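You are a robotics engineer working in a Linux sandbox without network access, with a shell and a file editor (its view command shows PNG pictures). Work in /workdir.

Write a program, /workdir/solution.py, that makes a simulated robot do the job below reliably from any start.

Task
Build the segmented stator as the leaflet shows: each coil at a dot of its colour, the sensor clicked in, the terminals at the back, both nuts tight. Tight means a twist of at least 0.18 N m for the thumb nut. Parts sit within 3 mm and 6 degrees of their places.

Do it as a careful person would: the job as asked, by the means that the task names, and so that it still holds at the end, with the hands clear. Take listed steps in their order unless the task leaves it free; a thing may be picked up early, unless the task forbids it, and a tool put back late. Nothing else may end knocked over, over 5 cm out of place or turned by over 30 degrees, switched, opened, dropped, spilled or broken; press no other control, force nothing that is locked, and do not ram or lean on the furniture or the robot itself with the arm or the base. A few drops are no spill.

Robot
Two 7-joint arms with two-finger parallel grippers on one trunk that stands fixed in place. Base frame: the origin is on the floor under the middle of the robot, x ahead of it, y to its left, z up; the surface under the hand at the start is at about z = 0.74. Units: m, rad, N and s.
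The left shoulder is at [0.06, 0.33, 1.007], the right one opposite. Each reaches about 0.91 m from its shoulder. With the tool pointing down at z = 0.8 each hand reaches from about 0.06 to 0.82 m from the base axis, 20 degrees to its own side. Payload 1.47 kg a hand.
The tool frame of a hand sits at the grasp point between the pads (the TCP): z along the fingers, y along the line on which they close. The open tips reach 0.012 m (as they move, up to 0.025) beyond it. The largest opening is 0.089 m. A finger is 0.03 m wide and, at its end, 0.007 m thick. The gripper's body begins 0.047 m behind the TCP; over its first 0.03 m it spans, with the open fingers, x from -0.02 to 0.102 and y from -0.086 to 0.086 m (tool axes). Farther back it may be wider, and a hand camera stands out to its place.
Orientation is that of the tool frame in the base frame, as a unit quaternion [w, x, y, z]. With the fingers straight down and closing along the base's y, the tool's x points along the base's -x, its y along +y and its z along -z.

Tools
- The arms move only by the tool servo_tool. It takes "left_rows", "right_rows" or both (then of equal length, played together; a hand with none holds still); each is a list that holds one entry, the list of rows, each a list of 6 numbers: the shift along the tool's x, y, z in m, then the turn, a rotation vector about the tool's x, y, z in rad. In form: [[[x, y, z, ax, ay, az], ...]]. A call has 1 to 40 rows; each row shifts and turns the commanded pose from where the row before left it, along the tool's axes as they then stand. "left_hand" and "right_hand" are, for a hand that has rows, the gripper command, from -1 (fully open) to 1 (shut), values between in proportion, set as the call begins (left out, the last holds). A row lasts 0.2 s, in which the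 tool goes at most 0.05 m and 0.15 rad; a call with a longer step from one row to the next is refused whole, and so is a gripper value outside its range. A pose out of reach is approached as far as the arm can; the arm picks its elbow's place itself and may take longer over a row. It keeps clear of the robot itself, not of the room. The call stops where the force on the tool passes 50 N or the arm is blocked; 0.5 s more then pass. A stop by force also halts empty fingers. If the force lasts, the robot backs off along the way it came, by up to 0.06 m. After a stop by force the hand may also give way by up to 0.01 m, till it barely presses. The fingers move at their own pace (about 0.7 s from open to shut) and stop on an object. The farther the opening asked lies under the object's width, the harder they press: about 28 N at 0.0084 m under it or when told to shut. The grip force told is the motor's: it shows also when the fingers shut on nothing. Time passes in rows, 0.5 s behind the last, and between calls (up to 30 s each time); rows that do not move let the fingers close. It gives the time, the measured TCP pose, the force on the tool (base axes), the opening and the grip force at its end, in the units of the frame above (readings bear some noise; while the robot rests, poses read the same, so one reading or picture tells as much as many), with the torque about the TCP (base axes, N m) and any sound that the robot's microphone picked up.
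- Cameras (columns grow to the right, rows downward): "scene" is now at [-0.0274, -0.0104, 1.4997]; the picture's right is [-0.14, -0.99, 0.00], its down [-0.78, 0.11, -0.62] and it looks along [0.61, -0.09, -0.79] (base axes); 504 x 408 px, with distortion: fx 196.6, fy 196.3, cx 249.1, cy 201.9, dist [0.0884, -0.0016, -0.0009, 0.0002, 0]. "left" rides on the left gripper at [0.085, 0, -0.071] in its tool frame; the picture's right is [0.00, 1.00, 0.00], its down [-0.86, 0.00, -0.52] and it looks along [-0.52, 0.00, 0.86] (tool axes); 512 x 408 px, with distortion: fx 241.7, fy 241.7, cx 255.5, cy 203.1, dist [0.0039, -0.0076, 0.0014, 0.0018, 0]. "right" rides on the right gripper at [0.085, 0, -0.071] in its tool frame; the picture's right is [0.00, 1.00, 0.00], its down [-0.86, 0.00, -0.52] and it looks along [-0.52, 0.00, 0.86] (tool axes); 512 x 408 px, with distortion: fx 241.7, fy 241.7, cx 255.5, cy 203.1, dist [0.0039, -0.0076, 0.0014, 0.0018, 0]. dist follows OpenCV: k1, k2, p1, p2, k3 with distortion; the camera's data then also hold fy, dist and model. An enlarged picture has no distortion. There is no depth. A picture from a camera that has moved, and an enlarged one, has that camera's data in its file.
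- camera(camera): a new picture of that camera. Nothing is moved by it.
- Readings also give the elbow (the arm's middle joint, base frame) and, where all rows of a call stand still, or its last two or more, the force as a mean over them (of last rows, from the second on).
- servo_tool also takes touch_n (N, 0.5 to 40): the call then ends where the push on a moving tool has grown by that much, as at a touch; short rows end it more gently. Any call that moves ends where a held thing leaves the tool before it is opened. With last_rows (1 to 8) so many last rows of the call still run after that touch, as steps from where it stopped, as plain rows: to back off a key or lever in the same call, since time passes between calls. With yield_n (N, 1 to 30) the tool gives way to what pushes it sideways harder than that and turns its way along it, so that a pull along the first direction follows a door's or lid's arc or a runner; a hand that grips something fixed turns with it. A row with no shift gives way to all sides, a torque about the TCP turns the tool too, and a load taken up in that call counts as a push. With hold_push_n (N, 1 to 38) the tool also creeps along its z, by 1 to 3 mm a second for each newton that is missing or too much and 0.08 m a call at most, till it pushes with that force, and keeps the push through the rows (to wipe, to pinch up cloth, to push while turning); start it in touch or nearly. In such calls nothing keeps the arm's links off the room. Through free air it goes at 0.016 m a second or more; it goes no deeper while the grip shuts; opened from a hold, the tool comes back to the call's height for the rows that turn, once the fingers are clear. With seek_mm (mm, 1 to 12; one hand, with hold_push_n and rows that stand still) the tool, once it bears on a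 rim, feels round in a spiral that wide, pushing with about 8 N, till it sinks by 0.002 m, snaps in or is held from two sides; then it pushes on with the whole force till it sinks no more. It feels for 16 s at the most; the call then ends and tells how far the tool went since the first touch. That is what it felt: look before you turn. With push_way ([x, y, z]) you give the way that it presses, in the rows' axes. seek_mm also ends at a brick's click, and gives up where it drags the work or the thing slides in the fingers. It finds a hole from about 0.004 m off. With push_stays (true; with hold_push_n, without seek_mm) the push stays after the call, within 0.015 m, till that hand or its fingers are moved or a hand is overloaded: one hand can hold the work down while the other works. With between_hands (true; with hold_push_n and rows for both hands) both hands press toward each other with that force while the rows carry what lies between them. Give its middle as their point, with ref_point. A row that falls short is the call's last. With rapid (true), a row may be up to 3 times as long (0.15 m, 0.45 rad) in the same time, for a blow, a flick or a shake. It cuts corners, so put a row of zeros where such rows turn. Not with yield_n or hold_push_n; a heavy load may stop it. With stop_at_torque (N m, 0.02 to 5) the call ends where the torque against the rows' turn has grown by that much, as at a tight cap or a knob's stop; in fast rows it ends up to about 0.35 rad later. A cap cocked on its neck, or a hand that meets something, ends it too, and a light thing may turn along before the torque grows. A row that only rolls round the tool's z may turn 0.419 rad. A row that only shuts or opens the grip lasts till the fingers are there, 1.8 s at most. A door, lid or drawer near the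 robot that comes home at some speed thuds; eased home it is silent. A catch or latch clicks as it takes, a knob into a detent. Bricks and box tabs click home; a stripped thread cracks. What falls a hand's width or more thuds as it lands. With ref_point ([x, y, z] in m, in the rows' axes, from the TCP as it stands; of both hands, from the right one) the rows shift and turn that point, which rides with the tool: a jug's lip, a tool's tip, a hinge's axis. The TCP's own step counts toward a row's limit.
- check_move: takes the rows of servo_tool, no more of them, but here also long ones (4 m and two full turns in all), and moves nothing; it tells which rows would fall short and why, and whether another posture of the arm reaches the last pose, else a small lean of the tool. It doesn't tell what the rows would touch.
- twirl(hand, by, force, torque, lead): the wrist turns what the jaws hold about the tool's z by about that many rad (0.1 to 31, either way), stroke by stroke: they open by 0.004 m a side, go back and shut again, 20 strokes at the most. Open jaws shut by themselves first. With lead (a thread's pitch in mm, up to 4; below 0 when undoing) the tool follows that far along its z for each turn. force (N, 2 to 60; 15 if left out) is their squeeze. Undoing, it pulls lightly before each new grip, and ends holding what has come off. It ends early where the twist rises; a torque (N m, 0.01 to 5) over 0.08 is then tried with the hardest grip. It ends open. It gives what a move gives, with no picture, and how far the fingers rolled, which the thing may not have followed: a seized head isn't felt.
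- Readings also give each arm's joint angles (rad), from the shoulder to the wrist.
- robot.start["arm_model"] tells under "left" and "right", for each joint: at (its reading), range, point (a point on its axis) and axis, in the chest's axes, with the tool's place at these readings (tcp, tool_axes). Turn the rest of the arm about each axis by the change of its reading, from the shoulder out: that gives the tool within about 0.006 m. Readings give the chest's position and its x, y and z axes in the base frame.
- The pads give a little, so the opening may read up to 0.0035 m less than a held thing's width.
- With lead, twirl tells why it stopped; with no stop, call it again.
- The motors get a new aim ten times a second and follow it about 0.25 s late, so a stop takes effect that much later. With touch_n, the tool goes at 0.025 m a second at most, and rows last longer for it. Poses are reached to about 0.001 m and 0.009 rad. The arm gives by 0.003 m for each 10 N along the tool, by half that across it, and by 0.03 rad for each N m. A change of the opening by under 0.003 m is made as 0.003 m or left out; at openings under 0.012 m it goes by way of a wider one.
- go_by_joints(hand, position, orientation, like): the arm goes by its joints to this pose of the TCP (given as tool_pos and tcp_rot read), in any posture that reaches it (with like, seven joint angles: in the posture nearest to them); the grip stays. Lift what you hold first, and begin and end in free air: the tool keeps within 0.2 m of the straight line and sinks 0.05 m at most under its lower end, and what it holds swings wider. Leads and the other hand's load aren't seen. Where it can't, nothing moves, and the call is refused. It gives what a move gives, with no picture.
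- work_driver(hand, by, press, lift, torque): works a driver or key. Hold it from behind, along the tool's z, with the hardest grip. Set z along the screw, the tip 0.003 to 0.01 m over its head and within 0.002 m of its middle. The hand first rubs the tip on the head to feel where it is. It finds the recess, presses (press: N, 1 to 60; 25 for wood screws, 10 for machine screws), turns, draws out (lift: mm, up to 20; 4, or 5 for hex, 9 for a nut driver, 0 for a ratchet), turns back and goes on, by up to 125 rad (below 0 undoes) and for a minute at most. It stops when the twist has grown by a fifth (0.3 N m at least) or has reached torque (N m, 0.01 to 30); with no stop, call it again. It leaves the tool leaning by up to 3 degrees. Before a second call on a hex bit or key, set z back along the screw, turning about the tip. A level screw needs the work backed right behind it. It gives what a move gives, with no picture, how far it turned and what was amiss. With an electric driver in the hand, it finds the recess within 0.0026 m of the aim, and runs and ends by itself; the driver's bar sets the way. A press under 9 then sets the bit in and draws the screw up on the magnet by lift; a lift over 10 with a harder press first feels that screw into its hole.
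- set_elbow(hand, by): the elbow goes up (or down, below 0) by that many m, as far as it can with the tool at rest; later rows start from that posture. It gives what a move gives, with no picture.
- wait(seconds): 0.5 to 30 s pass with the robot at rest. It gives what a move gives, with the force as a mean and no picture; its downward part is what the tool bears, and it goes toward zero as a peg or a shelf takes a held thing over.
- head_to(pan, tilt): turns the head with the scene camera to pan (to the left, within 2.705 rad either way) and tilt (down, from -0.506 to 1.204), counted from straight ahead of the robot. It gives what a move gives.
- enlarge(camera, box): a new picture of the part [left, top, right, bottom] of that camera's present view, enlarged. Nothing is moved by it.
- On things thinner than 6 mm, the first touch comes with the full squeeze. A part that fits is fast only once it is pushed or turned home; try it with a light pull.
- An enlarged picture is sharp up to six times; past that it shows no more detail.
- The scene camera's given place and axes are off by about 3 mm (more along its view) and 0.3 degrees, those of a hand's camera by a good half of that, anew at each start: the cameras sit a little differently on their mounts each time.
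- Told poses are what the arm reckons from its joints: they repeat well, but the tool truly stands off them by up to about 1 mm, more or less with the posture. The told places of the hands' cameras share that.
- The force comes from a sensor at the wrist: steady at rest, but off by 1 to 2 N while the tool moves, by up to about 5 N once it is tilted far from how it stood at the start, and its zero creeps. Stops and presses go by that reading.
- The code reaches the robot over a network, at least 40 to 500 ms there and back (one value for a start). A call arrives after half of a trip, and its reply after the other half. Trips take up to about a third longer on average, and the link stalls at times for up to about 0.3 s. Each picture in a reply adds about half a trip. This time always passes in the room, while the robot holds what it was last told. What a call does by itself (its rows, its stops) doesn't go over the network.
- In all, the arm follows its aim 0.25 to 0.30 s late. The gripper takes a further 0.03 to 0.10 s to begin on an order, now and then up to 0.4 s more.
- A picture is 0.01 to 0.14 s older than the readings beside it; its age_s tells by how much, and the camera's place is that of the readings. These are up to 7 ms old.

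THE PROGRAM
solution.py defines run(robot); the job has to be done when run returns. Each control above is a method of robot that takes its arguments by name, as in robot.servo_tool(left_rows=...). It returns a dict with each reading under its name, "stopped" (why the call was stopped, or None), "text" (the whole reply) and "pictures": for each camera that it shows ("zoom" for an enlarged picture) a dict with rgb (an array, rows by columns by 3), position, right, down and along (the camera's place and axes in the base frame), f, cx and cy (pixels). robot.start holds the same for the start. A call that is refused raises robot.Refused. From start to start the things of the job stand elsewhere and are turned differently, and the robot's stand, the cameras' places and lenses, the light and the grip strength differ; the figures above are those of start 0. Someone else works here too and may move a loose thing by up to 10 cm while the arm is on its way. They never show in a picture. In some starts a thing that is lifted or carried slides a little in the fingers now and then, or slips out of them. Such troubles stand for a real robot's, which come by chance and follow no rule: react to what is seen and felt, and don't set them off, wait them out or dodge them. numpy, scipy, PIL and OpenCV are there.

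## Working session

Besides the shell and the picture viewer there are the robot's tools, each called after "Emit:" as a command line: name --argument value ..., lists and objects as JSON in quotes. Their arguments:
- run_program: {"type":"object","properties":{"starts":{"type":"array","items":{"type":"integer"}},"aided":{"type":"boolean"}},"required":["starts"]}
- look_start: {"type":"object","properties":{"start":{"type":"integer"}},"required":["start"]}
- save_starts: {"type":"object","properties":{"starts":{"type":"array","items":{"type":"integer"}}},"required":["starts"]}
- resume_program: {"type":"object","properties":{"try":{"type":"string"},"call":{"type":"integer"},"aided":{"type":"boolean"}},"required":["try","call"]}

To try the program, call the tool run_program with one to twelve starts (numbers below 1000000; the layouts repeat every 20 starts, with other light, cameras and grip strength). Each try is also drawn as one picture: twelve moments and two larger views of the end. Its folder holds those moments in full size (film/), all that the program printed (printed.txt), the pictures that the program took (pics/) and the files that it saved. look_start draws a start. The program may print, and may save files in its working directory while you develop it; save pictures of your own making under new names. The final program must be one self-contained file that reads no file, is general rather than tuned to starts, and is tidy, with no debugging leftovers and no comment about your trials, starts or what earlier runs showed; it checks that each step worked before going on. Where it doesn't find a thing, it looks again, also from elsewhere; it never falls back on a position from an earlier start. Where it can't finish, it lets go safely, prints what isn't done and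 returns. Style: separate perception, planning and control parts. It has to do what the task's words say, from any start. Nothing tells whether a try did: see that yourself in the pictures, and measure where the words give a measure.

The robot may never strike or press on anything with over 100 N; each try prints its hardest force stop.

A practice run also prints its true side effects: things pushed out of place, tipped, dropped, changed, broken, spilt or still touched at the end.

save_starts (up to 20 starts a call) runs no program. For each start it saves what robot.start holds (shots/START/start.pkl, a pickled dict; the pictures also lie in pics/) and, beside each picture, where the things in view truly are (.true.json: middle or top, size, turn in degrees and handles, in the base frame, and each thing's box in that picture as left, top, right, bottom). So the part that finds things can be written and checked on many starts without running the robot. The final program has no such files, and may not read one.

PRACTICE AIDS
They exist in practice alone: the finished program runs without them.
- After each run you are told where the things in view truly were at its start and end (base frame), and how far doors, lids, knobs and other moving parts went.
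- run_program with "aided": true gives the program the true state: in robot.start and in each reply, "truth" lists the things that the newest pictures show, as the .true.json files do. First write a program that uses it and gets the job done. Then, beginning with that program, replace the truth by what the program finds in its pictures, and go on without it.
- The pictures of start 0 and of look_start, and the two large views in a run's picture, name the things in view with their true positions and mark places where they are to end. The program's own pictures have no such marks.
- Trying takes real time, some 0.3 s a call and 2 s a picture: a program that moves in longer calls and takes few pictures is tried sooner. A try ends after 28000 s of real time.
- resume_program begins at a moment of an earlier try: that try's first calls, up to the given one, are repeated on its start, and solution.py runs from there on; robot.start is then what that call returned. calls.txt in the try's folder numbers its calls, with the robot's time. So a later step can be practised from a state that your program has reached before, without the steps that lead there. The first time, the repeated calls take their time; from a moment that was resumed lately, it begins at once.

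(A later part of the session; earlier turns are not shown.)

```bash
cd /workdir && cat src/a_head.py src/b_shapes.py
```

```text
"""Builds the segmented stator of the leaflet with two arms.

The file has five parts: shapes of the things, perception, planning, control
and the steps of the job. Lengths are in m, angles in rad, forces in N. A pose
is a 4 x 4 matrix in the base frame, and `a_in_b` is the pose of a in b's frame.
"""
import itertools
from dataclasses import dataclass, replace
from functools import cached_property, lru_cache, partial

import cv2
import numpy as np
from scipy import ndimage
from scipy.optimize import least_squares
from scipy.spatial import ConvexHull, KDTree
from scipy.spatial.transform import Rotation

MM = 0.001
DEG = np.pi / 180
X, Y, UP = np.eye(3)
norm = np.linalg.norm
inv = np.linalg.inv


class Trouble(Exception):
    """A step did not work; the text says what was seen or felt."""


def pose(place=(0, 0, 0), turn=(0, 0, 0)):
    """Pose from a place and a rotation vector or matrix."""
    matrix = np.eye(4)
    turn = np.asarray(turn, float)
    matrix[:3, :3] = turn if turn.ndim == 2 else cv2.Rodrigues(turn)[0]
    matrix[:3, 3] = place
    return matrix


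def shift(x=0.0, y=0.0, z=0.0):
    return pose((x, y, z))


def spin(x=0.0, y=0.0, z=0.0):
    return pose(turn=(x, y, z))


def level(place, yaw=0.0):
    return pose(place, (0, 0, yaw))


def raised(frame, height):
    return shift(z=height) @ frame


def carry(frame, points):
    return np.asarray(points, float) @ frame[:3, :3].T + frame[:3, 3]


def turn_of(frame):
    return Rotation.from_matrix(frame[:3, :3]).as_rotvec()


def yaw_of(frame):
    return np.arctan2(frame[1, 0] - frame[0, 1], frame[0, 0] + frame[1, 1])


def tilt_of(frame):
    return np.arccos(np.clip(frame[2, 2], -1, 1))


def unit(vector):
    return vector / np.maximum(norm(vector, axis=-1, keepdims=True), 1e-12)


def wrap(angle):
    return (angle + np.pi) % (2 * np.pi) - np.pi


def apart(a, b):
    """Level distance between two poses."""
    return norm(a[:2, 3] - b[:2, 3])


def heading(angle):
    return np.array([np.cos(angle), np.sin(angle), 0.0])


def all_round(step):
    return np.arange(0, 2 * np.pi - 1e-6, step)


def pointing(way):
    """A turn that brings z to a way."""
    return spin(z=np.arctan2(way[1], way[0])) @ spin(y=np.arctan2(norm(way[:2]), way[2]))


def tilts(step, widest):
    """Turns that bring z to all ways up to an angle from straight up, about a step apart."""
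    return [spin(z=yaw) @ spin(y=tilt) for tilt in np.arange(0, widest + 1e-6, step)
            for yaw in all_round(2 * np.pi / max(1, round(2 * np.pi * np.sin(tilt) / step)))]


def circle(radius, z=0.0, count=48, centre=(0, 0), start=0.0, end=2 * np.pi):
    angles = start + (end - start) * (np.arange(count) + 0.5) / count
    return np.c_[centre[0] + radius * np.cos(angles), centre[1] + radius * np.sin(angles), np.full(count, z)]


def lattice(*axes):
    return np.stack(np.meshgrid(*axes, indexing="ij"), -1).reshape(-1, len(axes)).astype(float)


DOWN = spin(y=np.pi)


# =============================================================================
# Shapes of the things and of the hand
# =============================================================================

class Shape:
    """Convex solids, points on their surfaces, and the edges and the skin that a picture can show.

    An edge point is a row of 12 numbers: its place, the edge's way and the
    normals of the two faces that meet there. `roughness` is how far a true
    edge may lie from it. A point of the skin is a place and a normal.
    """

    def __init__(self, roughness=0.35 * MM):
        self.roughness = roughness
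        self.solids = []
        self.points = np.zeros((0, 3))
        self.edges = np.zeros((0, 12))
        self.skin = np.zeros((0, 6))

    def add_points(self, points):
        points = np.vstack([self.points, points])
        self.points = points[np.unique(np.round(points / (1.5 * MM)), axis=0, return_index=True)[1]]
        return self

    def solid(self, corners, spacing=None, joint=np.zeros(3)):
        """Adds a convex solid; with a spacing, it is looked for. Its face toward `joint` sits flush on another solid."""
        hull = ConvexHull(corners)
        self.solids.append(planes_of(corners))
        points, rows = [corners[hull.vertices]], [self.edges]
        for face, neighbours in enumerate(hull.neighbors):
            for other in neighbours[neighbours > face]:
                first, second = sorted(hull.equations[[face, other], :3], key=lambda normal: normal @ joint)
                a, b = corners[np.intersect1d(hull.simplices[face], hull.simplices[other])]
                points.append(np.linspace(a, b, int(norm(b - a) / (3 * MM)) + 2))
                if spacing and first @ second < 0.9999:
                    second = unit(0.1 * joint - first) if second @ joint > 0.99 else second
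                    count = int(round(norm(b - a) / spacing + 0.2))
                    for along in (np.arange(count) + 0.5) / max(count, 1):
                        rows.append(np.r_[a + along * (b - a), unit(b - a), first, second][None])
        self.edges = np.vstack(rows)
        if spacing:
            self.skin = np.vstack([self.skin, skin_of(hull)])
        return self.add_points(np.vstack(points))

    def wall(self, line, low, high, inward=False):
        """Adds the edges of an upright wall along a line that runs to the left round the thing."""
        ways = unit(np.gradient(line, axis=0, edge_order=2))
        sides = np.cross(ways, UP) * (-1 if inward else 1)
        for z, face in ((high, UP), (low, -UP)):
            places = np.c_[line[:, :2], np.full(len(line), z)]
            self.edges = np.vstack([self.edges, np.c_[places, ways, np.tile(face, (len(line), 1)), sides]])
            self.add_points(places)
        return self

    @cached_property
    def hull(self):
        return planes_of(self.points)

    def lowest(self, frame):
        return carry(frame, self.points)[:, 2].min()


def planes_of(corners):
    return np.unique(ConvexHull(corners).equations.round(6), axis=0)


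def skin_of(hull):
    """Places and normals on a hull, evenly scattered."""
    triangles, random = hull.points[hull.simplices], np.random.default_rng(0)
    areas = np.cumsum(norm(np.cross(triangles[:, 1] - triangles[:, 0], triangles[:, 2] - triangles[:, 0]), axis=1)) / 2
    faces = np.searchsorted(areas, np.arange(0, areas[-1], 2 * MM ** 2))
    return np.c_[np.einsum("ni,nij->nj", random.dirichlet((1, 1, 1), len(faces)), triangles[faces]), hull.equations[faces, :3]]


def prism(outline, *heights):
    return np.array([(x, y, z) for z in heights for x, y in outline], float)


def lathe(*profile, centre=(0, 0), count=32):
    return np.vstack([circle(radius, z, count, centre) for radius, z in profile])


def mirrored(*half):
    return list(half) + [(x, -y) for x, y in half if y]


# The housing's frame is in the middle of its rim, x toward the back.
ROUGH_TABLE_Z = 0.74
RIM_HEIGHT = 48 * MM
DOT_RADIUS, DOT_SIZE = 56.7 * MM, 3 * MM
SLOT_ANGLES = (15 + 30 * np.arange(12)) * DEG
PLATE_TOP, MANDREL_TOP = -36 * MM, -12 * MM
STUD_RADIUS, STUD_TOP = 66 * MM, 52 * MM
SOCKET = np.array([-69.3, 0.0, 0.0]) * MM

# A coil's frame is in its middle, x toward its wide back.
COIL_HALF, COIL_LENGTH, COIL_RADIUS = 26 * MM, 24 * MM, 39.5 * MM

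# A ring's frame is in the middle of its top, with the ears on y.
RING_OUTER, RING_INNER = 55.8 * MM, 38.05 * MM
RING_THICKNESS = {"black": 5 * MM, "red": 5 * MM, "yellow": 5 * MM, "blue": 5 * MM, "grey": 6 * MM}
RING_TOPS = dict(zip(RING_THICKNESS, PLATE_TOP + 2 * COIL_HALF + np.cumsum(list(RING_THICKNESS.values()))))
TERMINALS = {"red": 30 * DEG, "yellow": 0.0, "blue": -30 * DEG}

# The frames of the nut and the sensor are in the middle of what is gripped, z up.
NUT_RADIUS, NUT_HALF, NUT_HUB, NUT_FOOT = 12.8 * MM, 5 * MM, 6.5 * MM, 11 * MM
THREAD_PITCH, THREAD_START = 1 * MM, STUD_TOP + NUT_FOOT - 4.2 * MM
SENSOR_RADIUS, SENSOR_HALF, SENSOR_TIP = 6.9 * MM, 10.75 * MM, 28 * MM
PIN_CORNERS = lathe((1.9 * MM, -SENSOR_TIP), (1.9 * MM, -SENSOR_HALF), count=12)
POST_RADIUS, POST_HEIGHT = 7 * MM, 24 * MM


def housing_shape():
    """The housing on its plate, and the leaflet's stand behind it."""
    shape = Shape()
    shape.add_points(lattice(np.arange(-86, 87, 4) * MM, np.arange(-86, 87, 4) * MM, [PLATE_TOP]))
    shape.add_points(lattice([190], np.arange(-160, 161, 6), np.arange(-48, 200, 6)) * MM)
    shape.add_points(lathe(*[(r * MM, 0) for r in (52, 56, 60)], *[(61 * MM, -z * MM) for z in range(4, 40, 4)], count=120))
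    shape.add_points(lathe(*[(r * MM, MANDREL_TOP) for r in range(3, 28, 4)], count=48))
    for angle in all_round(30 * DEG):
        ends = [radius * heading(angle + side * 15 * DEG)[:2] for radius in (54 * MM, 61 * MM) for side in (-1, 1)]
        shape.solid(prism(ends, PLATE_TOP, 0))
    shape.solid(lathe((8.7 * MM, PLATE_TOP), (8.7 * MM, 0), centre=SOCKET, count=16))
    for centre in ((0, STUD_RADIUS), (0, -STUD_RADIUS)):
        shape.solid(lathe((8 * MM, PLATE_TOP), (8 * MM, 0), centre=centre, count=16))
        shape.solid(lathe((3.2 * MM, 0), (3.2 * MM, STUD_TOP), centre=centre, count=12))
    for centre in lattice([-78 * MM, 78 * MM], [-78 * MM, 78 * MM]):
        shape.add_points(circle(4.5 * MM, PLATE_TOP + 4 * MM, 8, centre))
    return shape


def coil_shape():
    """Painted caps, flanges and a label round the bare shoe, yoke and winding."""
    shoe = mirrored((-12.0, 6.4), (-9.85, 6.85))
    shoe_end = mirrored((-11.2, 5.9), (-9.85, 6.1))
    yoke = mirrored((4.95, 11.7), (10.3, 13.1), (11.6, 6.5), (12.0, 0))
    yoke_end = mirrored((5.25, 10.9), (9.8, 12.3), (10.8, 6.3), (11.2, 0))
    shape = Shape()
    for wide, narrow in ((shoe, shoe_end), (yoke, yoke_end)):
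        shape.solid(np.vstack([prism(wide, 17.3, 25.2), prism(narrow, 26)]) * MM, 1.2 * MM, -UP)
        shape.solid(np.vstack([prism(wide, -19, -25.2), prism(narrow, -26)]) * MM, 1.2 * MM, UP)
        shape.solid(prism(wide, -19, 17.3) * MM)
    for flange in (mirrored((-9.85, 6.9), (-9.0, 7.2)), mirrored((4.05, 10.45), (4.95, 10.75))):
        shape.solid(prism(flange, -25.6, 25.6) * MM, 2 * MM)
    shape.solid(prism(mirrored((-6.5, 5.45), (1.5, 7.55)), 24.7, 25.2) * MM, 1.2 * MM)
    winding, winding_end = mirrored((-8.3, 6.2), (3.9, 9.2)), mirrored((-8.3, 3.5), (3.9, 5.5))
    return shape.solid(np.vstack([prism(winding, -20, 20), prism(winding_end, -24, 24)]) * MM)


def hoop_shape():
    """A ring without its ears."""
    return Shape().wall(circle(RING_OUTER, 0, 72), -5 * MM, 0).wall(circle(RING_INNER, 0, 60), -5 * MM, 0, inward=True)


def with_ears(shape, wall):
    for side in (-1, 1):
        centre = (0, side * STUD_RADIUS)
        shape.wall(circle(9.35 * MM, 0, 26, centre, side * np.pi / 2 - 2.0, side * np.pi / 2 + 2.0), *wall)
        shape.wall(circle(3.9 * MM, 0, 16, centre), *wall, inward=True)
    return shape


def lug_angles(colour):
    """Where a ring has its ears and its terminal."""
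    return np.sort([-90 * DEG, 90 * DEG] + ([TERMINALS[colour]] if colour in TERMINALS else []))


def ring_shape(colour):
    wall = (0.2 * MM - RING_THICKNESS[colour], -0.6 * MM)
    shape, lugs = Shape().wall(circle(RING_INNER, 0, 60), *wall, inward=True), lug_angles(colour)
    for start, end in zip(lugs, [*lugs[1:], lugs[0] + 2 * np.pi]):
        shape.wall(circle(RING_OUTER, 0, int((end - start) / 0.06), (0, 0), start + 0.19, end - 0.19), *wall)
    shape.add_points(lathe((43 * MM, 0), (49 * MM, 0), (RING_OUTER, 0), count=90))
    if colour in TERMINALS:
        centre = STUD_RADIUS * heading(TERMINALS[colour])
        shape.solid(lathe((7.2 * MM, wall[0]), (7.2 * MM, wall[1]), centre=centre, count=16))
        shape.solid(lathe((5.3 * MM, 0), (5.3 * MM, 13 * MM), centre=centre, count=16))
        shape.solid(lathe((3.5 * MM, 0), (3.5 * MM, 24 * MM), centre=centre, count=8))
    return with_ears(shape, wall)


def nut_shape():
    shape = Shape(0.55 * MM).solid(lathe((NUT_RADIUS, -NUT_HALF), (NUT_RADIUS, NUT_HALF), count=96), 0.9 * MM)
    shape.solid(lathe((NUT_HUB, -NUT_FOOT), (NUT_HUB, -NUT_HALF), count=24), 1.5 * MM)
    return shape.wall(circle(3.3 * MM, 0, 32), -NUT_FOOT, NUT_HALF, inward=True)


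def sensor_shape():
    radius, half = SENSOR_RADIUS, SENSOR_HALF
    body = lathe((radius - MM, -half), (radius, MM - half), (radius, half - MM), (radius - MM, half))
    return Shape().solid(body, 1.2 * MM).solid(PIN_CORNERS)


def finger_reach(width):
    """How far the finger tips stand beyond the TCP at an opening."""
    return np.sqrt((55 * MM) ** 2 - (width / 2 - 9 * MM) ** 2) - 29.85 * MM


@dataclass
class HandShape:
    """The hand in the tool frame; its last solid is the camera."""
    corners: np.ndarray
    points: np.ndarray
    solids: list


@lru_cache(maxsize=None)
def hand_shape(width):
    half, tip = width / 2 / MM, finger_reach(width) / MM
    finger = [lattice((-15, 15), (half, half + 7), (tip - 43, tip)),
              lattice((-8, 8), (half + 7, half + 13.5), (tip - 50, tip - 6)),
              lattice((-15, 15), (half + 3, half + 19), (tip - 72, tip - 39)),
              np.vstack([lattice((-10, 10), (half + 7, half + 19), (tip - 42,)),
                         lattice((-10, 10), (half + 7, min(half + 54, 87)), (tip - 66, tip - 80))])]
    body = [np.vstack([lattice((-24, 24), (-54, 54), (-47,)), lattice((-38, 38), (-56, 56), (-150,))]),
            lattice((-45, 45), (-45, 45), (-340, -150)),
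            lattice((64, 104), (-19, 19), (-125, -66))]
    parts = [corners * (1, side, 1) * MM for corners in finger for side in (1, -1)] + [corners * MM for corners in body]
    points = np.vstack([np.linspace(corners[:, None], corners, 5).reshape(-1, 3) for corners in parts])
    return HandShape(np.vstack(parts), points, [planes_of(corners) for corners in parts])


@dataclass(eq=False)
class Grasp:
    """The tool's pose in a thing's frame, the width there and its cost.

    `fitting` tells whether the thing can be fitted in this grasp, and `spare`
    how far short of their place the fingers may stop and still hold it.
    """
    tool: np.ndarray
    width: float
    cost: float
    fitting: bool
    spare: float


def pinch(tips, way, across, width, cost=0.0, fitting=True, spare=2.8 * MM):
    """Both grasps that bring the middle of the finger tips to a point."""
    way = unit(np.asarray(way, float))
    tool = pose(np.asarray(tips) - way * finger_reach(width), np.c_[np.cross(across, way), across, way])
    return [Grasp(tool @ spin(z=roll), width, cost, fitting, spare) for roll in (0, np.pi)]


def leaning(side, angle):
    """The way of a hand that comes from a thing's top and leans toward a side."""
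    return -np.cos(angle) * UP - np.sin(angle) * np.asarray(side, float)


def cornered(corner, way, side):
    """Where the middle of leaning finger tips is when their corner on a side is at a point."""
    return corner - 15 * MM * unit(np.round(side - (side @ way) * way, 9))


def coil_grasps():
    """From the top to fit it, from a flank to stand it up, end to end to roll it over, and by the flanks for want of room."""
    grasps = []
    for aside in (0, 3, -3, 6, -6):
        grasps += pinch((0, aside * MM, COIL_HALF - 9 * MM), -UP, X, COIL_LENGTH, abs(aside) / 10)
    for flank, (twist, depth) in itertools.product((1, -1), ((8, 5.4), (0, 2.2))):
        across, side = heading(-flank * twist * DEG), flank * heading((90 - flank * twist) * DEG)
        for lean, height in itertools.product((45, 55, 35, 20, 70, 90, 110, 125, 135, 160), (4, 15, -8)):
            way = leaning(side, lean * DEG)
            cost = 5 + abs(lean % 90 - 45) / 30 * (lean != 90) + abs(height - 2) / 15 + (depth < 3)
            grasps += pinch(cornered((height * UP - depth * side) * MM, way, -side), way, across, COIL_LENGTH, cost, False, 1.5 * MM)
    for angle, depth, aside in itertools.product(all_round(15 * DEG) + 7.5 * DEG, (7, 2, -2.5), (0, 5, -5)):
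        way = heading(angle)
        grasps += pinch((depth * way + aside * np.cross(UP, way)) * MM, way, UP, 2 * COIL_HALF, 6 + (7 - depth) / 6 + abs(aside) / 8, False)
    for way, tips, width in ((X, 10.5, 26), (X, 4, 20.5), (X, -3, 16), (-X, -2, 26)):
        for lean, height in itertools.product((90, 70, 110), (0, 10, -10)):
            tilted = leaning(-way, lean * DEG)
            corner = (tips * X + height * UP) * MM
            grasps += pinch(cornered(corner, tilted, way), tilted, Y, width * MM, 10 + abs(lean - 90) / 10 + abs(height) / 10, False)
    return grasps


def ring_grasps(colour):
    grasps = []
    width = RING_OUTER - np.sqrt(RING_INNER ** 2 - (15 * MM) ** 2)
    for angle in all_round(15 * DEG):
        out, along = heading(angle), heading(angle + np.pi / 2)
        if np.abs(wrap(angle - lug_angles(colour))).min() > 29 * DEG:
            middle = (RING_OUTER - width / 2) * out
            for depth in (5.0, 4.2):
                grasps += pinch(middle - depth * MM * UP, -UP, out, width, 5.0 - depth, spare=(depth - 3.3) * MM)
            for side, lean in itertools.product((along, -along), (25, 50)):
                way = leaning(side, lean * DEG)
                grasps += pinch(cornered(middle + 4 * MM * side - 11 * MM * UP, way, -UP), way, out, width - MM, 6 + lean / 25, False)
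    return grasps


def nut_grasps():
    """From the top to fit it, leaning to stand it up or turn it over, and for want of room off its middle, by its faces or its hub."""
    grasps, width = [], 2 * NUT_RADIUS
    for angle, depth in itertools.product(all_round(30 * DEG)[:6], (4, 0)):
        grasps += pinch(-depth * MM * UP, -UP, heading(angle), width, (4 - depth) / 4)
    for angle in all_round(30 * DEG):
        side, across = heading(angle), heading(angle + np.pi / 2)
        for lean, aside in itertools.product((0, 20, 45, 90, 180), (0, 11)):
            way = leaning(side, lean * DEG)
            grasps += pinch(3 * MM * way + aside * MM * np.cross(way, across), way, across, width, 6 + lean / 60 + aside / 6, False)
        for lean, cost in ((110, 8), (120, 9)):
            way = leaning(side, lean * DEG)
            grasps += pinch(cornered((3.6 * UP - 2.5 * side) * MM, way, UP), way, across, width, cost, False, 1.5 * MM)
        grasps += pinch(7.5 * MM * side, -side, UP, 2 * NUT_HALF, 10, False, 1.5 * MM)
        for aside in (0, 11):
            grasps += pinch(aside * MM * side - (NUT_HALF + MM) * UP, UP, across, 2 * NUT_HUB, 11, False, 1.5 * MM)
    return grasps


def sensor_grasps():
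    """From the top to fit it, from the pin's end if it stands on its head, and from the side that is up if it lies."""
    grasps = []
    for angle, lean in itertools.product(all_round(30 * DEG), (135, 180)):
        way = leaning(heading(angle), lean * DEG)
        grasps += pinch(-2 * MM * UP, way, heading(angle + np.pi / 2), 2 * SENSOR_RADIUS, 9, False)
    for angle in all_round(30 * DEG)[:6]:
        grasps += pinch(-2 * MM * UP, -UP, heading(angle), 2 * SENSOR_RADIUS)
    for lean, along, depth in itertools.product((45, 55, 35, 90, 135), (2, -3, 7, -8, 12), (5.4, 3.5)):
        way = leaning(X, lean * DEG)
        corner = np.array([-depth, 0, along]) * MM
        tips = corner if lean == 90 else cornered(corner, way, -X)
        cost = 1 + abs(lean - 45) / 15 + abs(along - 2) / 5 + (5.4 - depth) / 2
        grasps += pinch(tips, way, Y, 2 * SENSOR_RADIUS, cost, lean < 60 and abs(along - 2) < 6)
    for along in (19, -19):
        grasps += pinch(np.array([-5.4, 0, along]) * MM, -X, Y, 2 * SENSOR_RADIUS, 9, False)
    return grasps + pinch(np.array([-5.0, 0, -28]) * MM, -X, Y, 4 * MM, 10, False)


@dataclass(eq=False)
class Kind:
    """A sort of part.

    `rests` are the turns in which it can lie, from the handiest one on, and
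    `heart` is the middle of its paint.
    """
    name: str
    paint: str
    shape: Shape
    grasps: list
    rests: list
    count: int = 1
    heart: tuple = (0, 0, 0)
    round: bool = False
    hollow: bool = False

    @cached_property
    def size(self):
        return norm(self.shape.points, axis=1).max()

    def resting(self, rest, place, yaw):
        """Its pose on a level surface at a place."""
        return level(np.asarray(place) - self.shape.lowest(rest) * UP, yaw) @ rest


def make_kinds():
    on_side = [spin(x=side * np.pi / 2) @ spin(z=side * 16.3 * DEG) for side in (1, -1)] + [spin(y=np.pi / 2)]
    coil, grasps = coil_shape(), coil_grasps()
    coils = {colour: Kind(f"{colour} coil", colour, coil, grasps, [np.eye(4)] + on_side, 4, (MM, 0, 23 * MM))
             for colour in ("red", "yellow", "blue")}
    rings = {colour: Kind(f"{colour} ring", colour, ring_shape(colour), ring_grasps(colour), [np.eye(4)], hollow=True)
             for colour in RING_THICKNESS}
    sensor = Kind("sensor", "green", sensor_shape(), sensor_grasps(), [spin(y=-np.pi / 2), np.eye(4)], round=True)
    nut = Kind("thumb nut", "brass", nut_shape(), nut_grasps(), [spin(y=-a * DEG) for a in (0, 43, 65, 75, 90, 180)], 2, round=True)
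    return coils, rings, sensor, nut


COILS, RINGS, SENSOR, NUT = make_kinds()
HOUSING, PIN = housing_shape(), Shape().solid(PIN_CORNERS, MM)
HOOP, EARS = hoop_shape(), with_ears(Shape(), (-5 * MM, -0.6 * MM))
POST = Shape().solid(lathe((POST_RADIUS, -POST_HEIGHT), (POST_RADIUS, 0), count=16), 2 * MM)
```

```bash
cd /workdir && cat src/d_find.py
```

```text
def contrast(views, shape, paint, frame, shifts=np.zeros((1, 3))):
    """Of a pose's shifts, the one whose outline lies best on the views' edges, with its score from 0 to 1."""
    scores = np.zeros(len(shifts))
    for view in views:
        _, pixels, across = outline(view, shape, frame, paint not in PAINTS)
        if len(pixels) < 12:
            continue
        thin = slice(None, None, 1 + len(pixels) // 200)
        offsets = view.project(frame[:3, 3] + shifts) - view.project(frame[:3, 3])
        middles, image = pixels[thin] + offsets[:, None], view.field(paint)
        reach = max(1.0, 0.8 * MM / view.pixel_size(frame[:3, 3]))
        drop = sample(image, middles - reach * across[thin]) - sample(image, middles + reach * across[thin])
        drop = drop if paint in PAINTS else norm(drop, axis=-1)
        scores += np.tanh(drop / 25).mean(axis=1) / len(views)
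    return scores.max(), shift(*shifts[scores.argmax()]) @ frame


def overlap(views, shape, paint, frame, shifts=np.zeros((1, 3))):
    """Of a pose's shifts, the one whose skin covers most of the views' paint and least else, with that area as its score."""
    scores = np.zeros(len(shifts))
    for view in views:
        eye = carry(inv(frame), view.eye)
        places, normals = shape.skin[:, :3], shape.skin[:, 3:]
        slants = np.sum(unit(eye - places) * normals, axis=1)
        seen = np.flatnonzero(slants > 0.1)
        seen = seen[~hidden_by(shape.solids, eye, places[seen] + 0.1 * MM * normals[seen])]
        offsets = view.project(frame[:3, 3] + shifts) - view.project(frame[:3, 3])
        scores += sample(view.mask(paint), view.project(carry(frame, places[seen])) + offsets[:, None]) @ slants[seen]
    return max(scores.max(), 0.0), shift(*shifts[scores.argmax()]) @ frame


def best_fit(views, kind, frames, shifts, slack, tries=3, measure=contrast):
    """The best fit that grows from any of several guesses."""
    ranked = sorted((measure(views, kind.shape, kind.paint, frame, shifts) for frame in frames), key=lambda guess: -guess[0])
    fits = [refine(views, kind.shape, kind.paint, frame, slack, 2 * MM) for _, frame in ranked[:tries]]
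    return max(fits, key=lambda fit: fit.support * measure(views, kind.shape, kind.paint, fit.frame)[0])


def commonest_paint(colours, paints, least=0.5):
    shares = {paint: painted(colours[None], paint).mean() for paint in paints}
    paint = max(shares, key=shares.get)
    return paint if shares[paint] > least else None


def dot_places(housing):
    return carry(housing, circle(DOT_RADIUS, 0, 12))


def find_housing(view, near, half=0.39, step=1.5 * MM):
    """The housing by its ring of twelve dots, its yaw known up to a twelfth of a turn; or None."""
    plan = view.map(level(near[:3, 3]), half, step)
    logs = np.log(plan.rgb + 0.15 * np.median(view.rgb) + 1)
    tints = np.uint8(np.clip(128 + 100 * (logs - logs.mean(axis=2, keepdims=True)), 0, 255))
    spots = norm(np.float32(tints) - cv2.medianBlur(tints, int(7 * MM / step) * 2 + 1), axis=2)
    spots = cv2.GaussianBlur(np.clip(spots / 12 - 0.3, 0, 1), (0, 0), 1.5 * MM / step)
    found = []
    for yaw in np.arange(-15, 15, 1.5) * DEG:
        points = carry(spin(z=yaw - 7.5 * DEG), circle(DOT_RADIUS, 0, 24))
        score = plan.filtered(spots, points, np.resize([-2.0, 2.0], 24))
        found += [(height, level(place, yaw)) for place, height in plan.peaks(score, 0.43, 0.05)[:1]]
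    return max(found, key=lambda each: each[0])[1] if found else None


def face_back(views, housings):
    """The turn by whole slots that puts the sensor's socket at the front of the housing's frame."""
    def socket_score(view, frame):
        hole, boss = (view.colours(carry(frame, circle(radius, 0, 12, SOCKET))).mean(axis=1) for radius in (0.7 * MM, 5.5 * MM))
        return np.percentile(boss, 20) - hole.mean()
    turns = [spin(z=slots * 30 * DEG) for slots in range(-2, 3)]
    return max(turns, key=lambda turn: sum(socket_score(view, frame @ turn) for view, frame in zip(views, housings)))


def table_gains(view, housing):
    """The gains that give the bench round the housing its known colour."""
    points = carry(housing, lathe(*[(radius, -RIM_HEIGHT) for radius in np.arange(0.125, 0.17, 0.005)], count=90))
    colours = sample(view.raw, view.project(points[view.shows(points)]))
    logs = np.log(colours + 5)
    tints = logs - 0.8 * logs.mean(axis=1, keepdims=True)
    alike = norm(tints[:, None] - tints[None], axis=-1) < 0.04
    warm = tints[:, 0] - tints[:, 2] > np.percentile(tints[:, 0] - tints[:, 2], 35)
    return TABLE_COLOUR / np.median(colours[alike[(alike.sum(axis=1) * warm).argmax()]], axis=0)


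def read_dots(views, housings):
    """The colour of each slot's dot."""
    colours = [view.colours(dot_places(frame)[:, None] + circle(MM, 0, 6)) for view, frame in zip(views, housings)]
    dots = [commonest_paint(each, COILS, 0.25) for each in np.concatenate(colours, axis=1)]
    if any(dots.count(paint) != kind.count for paint, kind in COILS.items()):
        raise Trouble(f"the dots read as {dots}")
    return dots


def dot_pixels(view, housing, paints):
    """The slots whose dots a view shows whole, and the pixels of their middles."""
    found = {}
    for slot, (centre, paint) in enumerate(zip(dot_places(housing), paints)):
        border = centre + circle(DOT_SIZE, 0, 20)
        if not view.shows(border).all():
            continue
        pixels, middle, size = view.project(border), view.project(centre), view.pixel_size(centre)
        across, offset = unit(pixels - middle), np.zeros(2)
        for reach in (2.5 * MM, 1.5 * MM, MM):
            gap, sharpness = find_edges(view, paint, pixels + offset, across, max(2.5, reach / size))
            terms, sharp = np.c_[across, np.ones(len(gap))], sharpness > 15
            change = np.linalg.lstsq(terms[sharp], gap[sharp], rcond=None)[0]
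            offset += change[:2]
        if sharp.mean() > 0.9 and np.std(gap - terms @ change) * size < 0.25 * MM and abs(change[2]) * size < 0.6 * MM:
            found[slot] = middle + offset
    return found


def fit_housing(sightings, housing, slack, camera_slack=None):
    """Fits the housing's place and yaw, and with a slack for it the camera's mounting, to views of the dots.

    Gives the housing's pose, the camera's correction and the misfit that is left, in m.
    """
    def unpack(numbers):
        frame = level(housing[:3, 3] + numbers[:3], yaw_of(housing) + numbers[3])
        return frame, pose(numbers[4:7], numbers[7:]) if camera_slack is not None else np.eye(4)

    def misfits(numbers):
        frame, correction = unpack(numbers)
        places = dot_places(frame)
        return np.concatenate([(view.project(places[slot], view.camera @ correction) - pixel) * view.pixel_size(places[slot])
                               for view, pixels in sightings for slot, pixel in pixels.items()])

    slacks = np.r_[slack, camera_slack if camera_slack is not None else []]

    def residuals(numbers):
        gaps = misfits(numbers) / (0.25 * MM)
        return np.r_[gaps / (1 + (gaps / 3) ** 2) ** 0.25, numbers / slacks]

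    numbers = least_squares(residuals, np.zeros(len(slacks)), x_scale=np.minimum(slacks, 0.01)).x
    return *unpack(numbers), np.sqrt(np.mean(misfits(numbers) ** 2))


@dataclass(eq=False)
class Thing:
    """A loose part where it was last seen, and how often it has been tried there."""
    kind: Kind
    frame: np.ndarray
    support: float
    tries: int = 0

    @property
    def points(self):
        return carry(self.frame, self.kind.shape.points)


def upright_first(kind, frame):
    """A round thing's pose with its x as far up as it goes, the side from which it is gripped."""
    return frame @ spin(z=np.arctan2(frame[2, 1], frame[2, 0])) if kind.round else frame


def fit_ring_near(views, kind, guess, widest_turn=15 * DEG):
    """Draws a ring's hoop onto the views, turns it in its own plane until its ears lie on those seen, and fits the whole."""
    slack = [0.01, 0.01, 0.01, 0.15, 0.15, 0.15]
    for reach in (7 * MM, 4 * MM):
        guess = refine(views, HOOP, kind.paint, guess, slack, reach).frame
    turns = [guess @ spin(z=yaw) for yaw in np.arange(-widest_turn, widest_turn, DEG)]
    return refine(views, kind.shape, kind.paint, max(turns, key=lambda turned: contrast(views, EARS, kind.paint, turned)[0]), slack, 2 * MM)


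def paint_share(views, points, paint):
    """The share of some points that the views show in a paint."""
    shown = np.concatenate([painted(view.colours(points[None]), paint)[0][view.shows(points)] for view in views])
    return shown.mean() if len(shown) > 8 else 0.3


def terminal_seen(views, kind, frame):
    """How much of a ring's paint the views show where its terminal belongs, from 0 to 1."""
    sleeve = lathe((4.5 * MM, 0), (3 * MM, 5 * MM), centre=STUD_RADIUS * heading(TERMINALS[kind.paint]), count=10)
    return paint_share(views, carry(frame, sleeve), kind.paint)


def bore_seen(views, frame):
    """How much darker than the brass round it the views show the place where a nut has the mouth of its bore."""
    score = 0.0
    for view in views:
        facing = unit(carry(inv(frame), view.eye))[2]
        mouth, rim = (carry(frame, circle(radius, NUT_HALF if facing > 0 else -NUT_FOOT, 16)) for radius in (2.2 * MM, 4.6 * MM))
        if view.shows(rim).all():
            score += abs(facing) * np.log((view.colours(rim).mean() + 5) / (view.colours(mouth).mean() + 5))
    return score


def sighted(views, kind, fit):
    """The thing that a fit shows. The sensor's pin, a nut's bore and a ring's terminal tell which way round they lie."""
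    frame = fit.frame
    if kind is NUT and abs(frame[2, 2]) > 0.5:
        frame = max(frame, frame @ spin(x=np.pi), key=lambda each: bore_seen(views, each))
    if kind is SENSOR and abs(frame[2, 2]) < 0.7:
        frame = max(frame, frame @ spin(x=np.pi), key=lambda each: contrast(views, PIN, "colour", each)[0])
    if kind.paint in TERMINALS and kind.hollow:
        frame = max(frame, frame @ spin(z=np.pi), key=lambda each: terminal_seen(views, kind, each))
    return Thing(kind, upright_first(kind, frame), fit.support)


def ring_guesses(view, paint, plane, half=0.39, step=1.5 * MM):
    """Where a ring may lie in a plane, by its two circles and the paint between them: scores and poses."""
    plan = view.map(plane, half, step)
    band = circle((RING_OUTER + RING_INNER) / 2)
    seen = np.maximum(plan.filtered(1.0, band), 0.7)
    filled = plan.filtered(painted(plan.rgb, paint), band) / seen
    if filled.max() < 0.5:
        return []
    along_x, along_y = cv2.Sobel(plan.rgb, -1, 0, 1) / 8, cv2.Sobel(plan.rgb, -1, 1, 0) / 8
    doubled = np.sum((along_x + 1j * along_y) ** 2, axis=2)
    doubled /= np.abs(doubled) + 12
    parts = [cv2.GaussianBlur(np.float32(part), (0, 0), 1.2) for part in (doubled.real, doubled.imag)]
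    scores = []
    for radius in (RING_OUTER, RING_INNER):
        points = circle(radius, 0, 180)
        twice = 2 * np.arctan2(points[:, 1], points[:, 0])
        scores.append(plan.filtered(parts[0], points, np.cos(twice)) + plan.filtered(parts[1], points, np.sin(twice)))
    score = np.minimum(*scores) / seen * filled * (filled > 0.5)
    return [(height, pose(place, plane[:3, :3])) for place, height in plan.peaks(score, 0.17, 0.06)]


def fit_ring_to(views, kind, guess):
    """The ring that grows from a guess of its plane and middle."""
    return sighted(views, kind, fit_ring_near(views, kind, guess, 90 * DEG))


def find_flat_rings(view, kind, table_z):
    guesses = ring_guesses(view, kind.paint, view.ahead(table_z + 14 * MM))
    return [fit_ring_to([view], kind, guess) for _, guess in guesses[:3]]


def find_leaning_ring(views, kind, centre, half, widest):
    """The likeliest ring round a point of the bench that leans by up to an angle, or None."""
    guesses = []
    for turn in tilts(10 * DEG, widest):
        slope = np.sin(tilt_of(turn))
        facing = sorted(views, key=lambda view: -unit(view.eye - centre) @ turn[:3, 2])[:2]
        offsets = np.arange(0.012 - 0.7 * half * slope, 0.11 + 0.7 * half * slope, 0.02)
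        for view, offset in itertools.product(facing, offsets):
            guesses += [(score, guess) for score, guess in ring_guesses(view, kind.paint, level(centre) @ turn @ shift(z=offset), half, 2.5 * MM)
                        if -0.015 < guess[2, 3] - centre[2] - RING_OUTER * slope < 0.11]
    chosen = []
    for _, guess in sorted(guesses, key=lambda each: -each[0]):
        if len(chosen) < 12 and all(norm(guess[:3, 2] - other[:3, 2]) > 0.2 or norm((guess - other)[:3, 3]) > 0.012 for other in chosen):
            chosen.append(guess)
    return max((fit_ring_to(views, kind, guess) for guess in chosen), key=lambda thing: thing.support, default=None)


def find_small(view, kind, floor_z, rests, known):
    """Coils, nuts or the sensor by their paint, leaving out what belongs to things that are known."""
    plan = view.map(view.ahead(floor_z + carry(kind.resting(rests[0], (0, 0, 0), 0), kind.heart)[2]))
    density = cv2.GaussianBlur(np.float32(painted(plan.rgb, kind.paint) & plan.seen), (0, 0), 4.5 * MM / plan.step)
    span = np.arange(-8, 8.1, 1.0) * MM
    taken = [view.project(points) for points in known]
    things = []
    for place, _ in plan.peaks(density, 0.25, 0.02)[:24]:
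        pixel, size = view.project(place), view.pixel_size(place)
        if any(norm(pixels - pixel, axis=1).min() * size < 4 * MM for pixels in taken):
            continue
        guesses = []
        for rest in rests:
            endless = kind.round and abs(rest[2, 2]) > 0.99
            for yaw in [0.0] if endless else all_round(15 * DEG):
                frame = kind.resting(rest, (0, 0, floor_z), yaw)
                heart = carry(frame, kind.heart)
                guesses.append(shift(*(view.on_level(pixel, heart[2]) - heart)) @ frame)
        fit = best_fit([view], kind, guesses, lattice(span, span, [0]), [5 * MM, 5 * MM, 2 * MM, 0.04, 0.04, 0.2])
        things.append(sighted([view], kind, fit))
        if fit.support > 0.6:
            taken.append(view.project(things[-1].points))
    return things


def paint_spots(views, paint, centre, half, known):
    """Places over a point of the bench where the views agree on a paint that is not that of the known points; the densest first."""
    step, layers, places = 2 * MM, [], []
    for z in np.arange(0, 0.11, step):
        plans = [view.map(level(centre + z * UP), half, step) for view in views]
        votes, voters = sum(painted(plan.rgb, paint) & plan.seen for plan in plans), sum(plan.seen for plan in plans)
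        layers.append((votes > 1) * 0.3 ** (voters - votes))
        places.append(plans[0].places)
    agreed, places = np.array(layers), np.array(places)
    cells = places[agreed > 0]
    fresh = sum((KDTree(view.project(known)).query(view.project(cells))[0] * view.pixel_size(cells) > 4 * MM)
                & painted(view.colours(cells[:, None]), paint)[:, 0] for view in views) if len(cells) else 0
    agreed[agreed > 0] *= fresh > 1
    density = ndimage.gaussian_filter(agreed, 5 * MM / step, mode="constant")
    summits = (density > 0.05) & (density == ndimage.maximum_filter(density, 9))
    return places[summits][np.argsort(-density[summits])]


def find_fallen_small(views, kind, spots):
    """A coil, a nut or the sensor that has its heart at one of the first spots of its paint, however it lies."""
    guesses = []
    for spot in spots[:2]:
        if kind.round:
            turns = tilts(20 * DEG, np.pi)
        else:
            ways = [spot - other for other in spots[:8] if 34 * MM < norm(spot - other) < 56 * MM]
            turns = [turn @ spin(z=roll) for turn in [*map(pointing, ways), *tilts(25 * DEG, 50 * DEG)] for roll in all_round(20 * DEG)]
        guesses += [shift(*(spot - carry(turn, kind.heart))) @ turn for turn in turns]
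    span = np.arange(-8, 8.1, 2) * MM
    slack = [5 * MM] * 3 + [0.2] * 3
    frame = best_fit(views, kind, guesses, lattice(span, span, span * 1.25 - 3 * MM), slack, 12, overlap).frame
    return sighted(views, kind, best_fit(views, kind, [frame, frame @ spin(x=np.pi)], np.zeros((1, 3)), slack, 2, overlap))


def locate(views, thing):
    """A thing's exact pose from close views, starting from where it was seen."""
    kind, frame = thing.kind, thing.frame
    span = np.arange(-5, 5.1, 0.7) * MM
    shifts = lattice(span, span, [0])
    if kind.hollow:
        return fit_ring_near(views, kind, frame)
    turns = [frame[:3, :3]]
    fit = best_fit(views, kind, [frame], shifts, [5 * MM, 5 * MM, 2 * MM, 0.1, 0.1, 0.2])
    if fit.support > 0.75 and not kind.round:
        return fit
    if kind.round:
        turns += [(spin(z=yaw) @ rest)[:3, :3] for rest in kind.rests for yaw in all_round(30 * DEG)[:1 if abs(rest[2, 2]) > 0.99 else None]]
    pixel = views[-1].project(frame[:3, 3])
    guesses = [pose(views[-1].on_level(pixel, frame[2, 3] + rise), turn) for turn in turns for rise in (0, 4 * MM, -4 * MM, 8 * MM)]
    fit = max(fit, best_fit(views, kind, guesses, shifts, [5 * MM] * 3 + [0.2] * 3, 5), key=lambda each: each.support)
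    if kind is SENSOR and abs(tilt_of(fit.frame) - 90 * DEG) < 5 * DEG:
        lying = shift(*fit.frame[:3, 3]) @ pointing(fit.frame[:3, 2] * (1, 1, 0))
        return refine(views, kind.shape, kind.paint, lying, [2 * MM] * 3 + [1e-4, 1e-4, 0.05], 2 * MM)
    return fit


def locate_held(view, kind, expected):
    """A held thing's pose; it may have slid along the pads or turned between them, and a ring may have been levered up."""
    if kind.hollow:
        fit = fit_ring_near([view], kind, expected)
    else:
        fit = refine([view], kind.shape, kind.paint, expected, [1.5 * MM] * 3 + [0.02] * 3, 2 * MM)
    if fit.support > 0.7:
        return fit
    pads, slack = view.tool @ shift(z=20 * MM), [4 * MM] * 3 + [0.1] * 3
    slid = [shift(*view.tool[:3, 2] * slide) @ expected for slide in (0, 3 * MM, 6 * MM)]
    turns = lattice(np.arange(-15, 16, 3) if kind.hollow else [0], np.arange(-30, 31, 3)) * DEG
    turned = [pads @ spin(*turn) @ inv(pads) @ guess for turn in turns for guess in slid]
    shifts = np.arange(-10, 10.1, 0.7)[:, None] * MM * view.tool[:3, 0]
    others = [refine([view], kind.shape, kind.paint, guess, slack, 2 * MM) for guess in slid[1:]]
    other = max(*others, best_fit([view], kind, turned, shifts, slack), key=lambda each: each.support)
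    other = fit_ring_near([view], kind, other.frame) if kind.hollow else other
    return other if other.support > fit.support + 0.12 else fit


def confirm_held_sensor(view, fit, expected):
    """One picture does not tell the held sensor's tilt, so the end that faces the camera only bears out its expected pose."""
    end = SENSOR_HALF * UP * (1 if unit(carry(inv(expected), view.eye))[2] > 0.5 else -1)
    gap = norm(view.project(carry(fit.frame, end)) - view.project(carry(expected, end))) * view.pixel_size(expected[:3, 3])
    return Fit(expected, fit.support * (gap < 2.5 * MM))


def confirm_held_nut(view, fit, expected):
    """One picture tells the held nut's distance poorly, so that is as expected unless the nut has moved far."""
    ray, moved = unit(expected[:3, 3] - view.eye), (fit.frame - expected)[:3, 3]
    farther = (moved @ ray) * ray
    return replace(fit, frame=shift(*-farther) @ fit.frame) if norm(moved - farther) < 2 * MM and norm(farther) < 4 * MM else fit


def sight_held(view, kind, expected):
    fit = locate_held(view, kind, expected)
    if kind is SENSOR:
        return confirm_held_sensor(view, fit, expected)
    return confirm_held_nut(view, fit, expected) if kind is NUT else fit


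def locate_on_stud(view, expected):
    """A nut's pose on its stud, where only its height is in doubt."""
    slack = [0.4 * MM, 0.4 * MM, 3 * MM] + [0.001] * 3
    return max((refine([view], NUT.shape, NUT.paint, raised(expected, rise), slack) for rise in (0, 2.5 * MM, -2.5 * MM)),
               key=lambda fit: fit.support)


def find_post(views, table_z, near):
    """The sensor's holder, a grey post with a dark hole, if it stands near a place."""
    scores = []
    for view in views:
        plan = view.map(level((*near[:2], table_z + POST_HEIGHT)), 0.06, 0.5 * MM)
        grey = np.log(plan.rgb.min(axis=2) + 10)
        sectors = [plan.filtered(grey, circle(5 * MM, 0, 5, (0, 0), angle, angle + np.pi / 3)) for angle in all_round(np.pi / 3)]
        dark = np.log(plan.rgb.max(axis=2) + 10)
        scores.append(cv2.dilate(np.min(sectors, axis=0) - plan.filtered(dark, circle(MM, 0, 8)), np.ones((5, 5))))
    summits = plan.peaks(cv2.GaussianBlur(np.min(scores, axis=0), (0, 0), 2), 0.4, 0.02)
    return level(summits[0][0]) if summits else None


CELL = 5 * MM


class Bench:
    """What is known of the bench: the housing, the parts in it, the loose things, free places and grasps that missed."""

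    def __init__(self):
        self.housing = None
        self.dots = []
        self.seated = []
        self.things = []
        self.vacated = []
        self.misses = []
        self.post = None
        self.cells = lattice(0.1 + CELL * np.arange(170), -0.9 + CELL * np.arange(320), [0]).reshape(170, 320, 3)
        self.bare = np.zeros(self.cells.shape[:2], bool)

    @property
    def table_z(self):
        return ROUGH_TABLE_Z if self.housing is None else self.housing[2, 3] - RIM_HEIGHT

    def parts(self, without=None):
        """The kind and pose of each part, in the housing or loose."""
        seated = [(kind, self.housing @ frame) for kind, frame in self.seated]
        return seated + [(thing.kind, thing.frame) for thing in self.things if thing is not without]

    def obstacles(self, without=None):
        shapes = [(HOUSING, self.housing)] + [(kind.shape, frame) for kind, frame in self.parts(without)]
        shapes += [] if self.post is None else [(POST, self.post)]
        return np.vstack([carry(frame, shape.points) for shape, frame in shapes])

    def cells_of(self, points):
        """The index of the cells under some points."""
        cells = np.round((points[:, :2] - self.cells[0, 0, :2]) / CELL).astype(int)
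        return tuple(np.clip(cells, 0, np.array(self.bare.shape) - 1).T)

    def heights(self, without=None):
        """For each cell, the height of what is known to stand on it."""
        points, heights = self.obstacles(without), np.zeros(self.bare.shape)
        np.maximum.at(heights, self.cells_of(points), np.maximum(points[:, 2] - self.table_z, MM))
        return heights

    def screens(self, near, without=None):
        """The solids round a place that may hide a thing there."""
        solids = [(planes, self.housing) for planes in HOUSING.solids]
        solids += [(kind.shape.hull, frame) for kind, frame in self.parts(without) if not kind.hollow]
        return [planes @ inv(frame) for planes, frame in solids if norm(frame[:2, 3] - near[:2]) < 0.15]

    def painted_points(self, paint):
        """The points of all that is known to have a paint, or one that may be taken for it."""
        alike = ("yellow", "brass") if paint in ("yellow", "brass") else (paint,)
        return np.vstack([dot_places(self.housing)] + [carry(frame, kind.shape.points) for kind, frame in self.parts() if kind.paint in alike])

    def loose(self, kind):
        return [thing for thing in self.things if thing.kind is kind]

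    def missing(self, kind):
        return kind.count - sum(each is kind for each, _ in self.parts())

    def settled(self, kind, frame):
        """A pose as seen, but not sunk into the bench."""
        return raised(frame, max(0.0, self.table_z - kind.shape.lowest(frame)))

    def forget(self, thing):
        self.things = [each for each in self.things if each is not thing]

    def take(self, thing):
        """Notes that a thing has left its place, which is one to put things down at if it lay well there."""
        self.forget(thing)
        level_and_low = tilt_of(thing.frame) * thing.kind.size < 3 * MM and thing.points[:, 2].min() < self.table_z + 0.02
        if level_and_low and apart(thing.frame, self.housing) > 0.14:
            self.vacated.append(thing)

    def add(self, thing, least=0.55):
        """Keeps a sighting if it is good, in place of a poorer one of the same thing or of one too many."""
        seated = [self.housing @ frame for kind, frame in self.seated if kind is thing.kind]
        if thing.support < least or any(norm((frame - thing.frame)[:3, 3]) < 0.012 for frame in seated):
            return
        rivals = [each for each in self.loose(thing.kind) if norm((each.frame - thing.frame)[:3, 3]) < 0.015]
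        if not rivals and self.missing(thing.kind) <= 0:
            rivals = self.loose(thing.kind)
            if not rivals:
                return
        if rivals:
            weakest = min(rivals, key=lambda each: each.support)
            if weakest.support >= thing.support:
                return
            self.forget(weakest)
        self.things.append(replace(thing, frame=self.settled(thing.kind, thing.frame)))

    def search(self, view):
        """Adds the things that a view from above shows lying in a usual way."""
        for kind in RINGS.values():
            for thing in find_flat_rings(view, kind, self.table_z):
                if apart(thing.frame, self.housing) > 0.02:
                    self.add(thing)
        for kind in (*COILS.values(), SENSOR, NUT):
            built = carry(self.housing, HOUSING.points[norm(HOUSING.points[:, :2], axis=1) < 0.062])
            known = [built] + [thing.points for thing in self.things if thing.kind is not kind]
            for thing in find_small(view, kind, self.table_z + 3 * MM, kind.rests if kind.round else kind.rests[:1], known):
                self.add(thing)

    def check(self, views, centre, half):
        """Forgets the things round a point that the views no longer show in their places, and gives their kinds."""
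        gone = []
        for thing in [thing for thing in self.things if norm(thing.frame[:2, 3] - centre[:2]) < half]:
            fits = [refine([view], thing.kind.shape, thing.kind.paint, thing.frame, [MM] * 3 + [0.02] * 3, 2 * MM)
                    for view in views if view.shows(thing.points).mean() > 0.8]
            log("check", thing.kind.name, thing.frame, np.array([fit.support for fit in fits]))
            if len(fits) > 1 and max(fit.support for fit in fits) < 0.6:
                self.forget(thing)
                gone.append(thing.kind)
        return gone

    def note_bare(self, view):
        places = (self.cells + self.table_z * UP).reshape(-1, 3)
        seen = view.shows(places, 4 * MM) & (norm(places[:, :2] - view.eye[:2], axis=1) < 0.35)
        shades = np.log((view.colours(places[seen]) + 5) / (TABLE_COLOUR + 5))
        self.bare.reshape(-1)[seen] = (np.ptp(shades, axis=1) < 0.12) & (np.abs(shades.mean(axis=1)) < 0.4)
```

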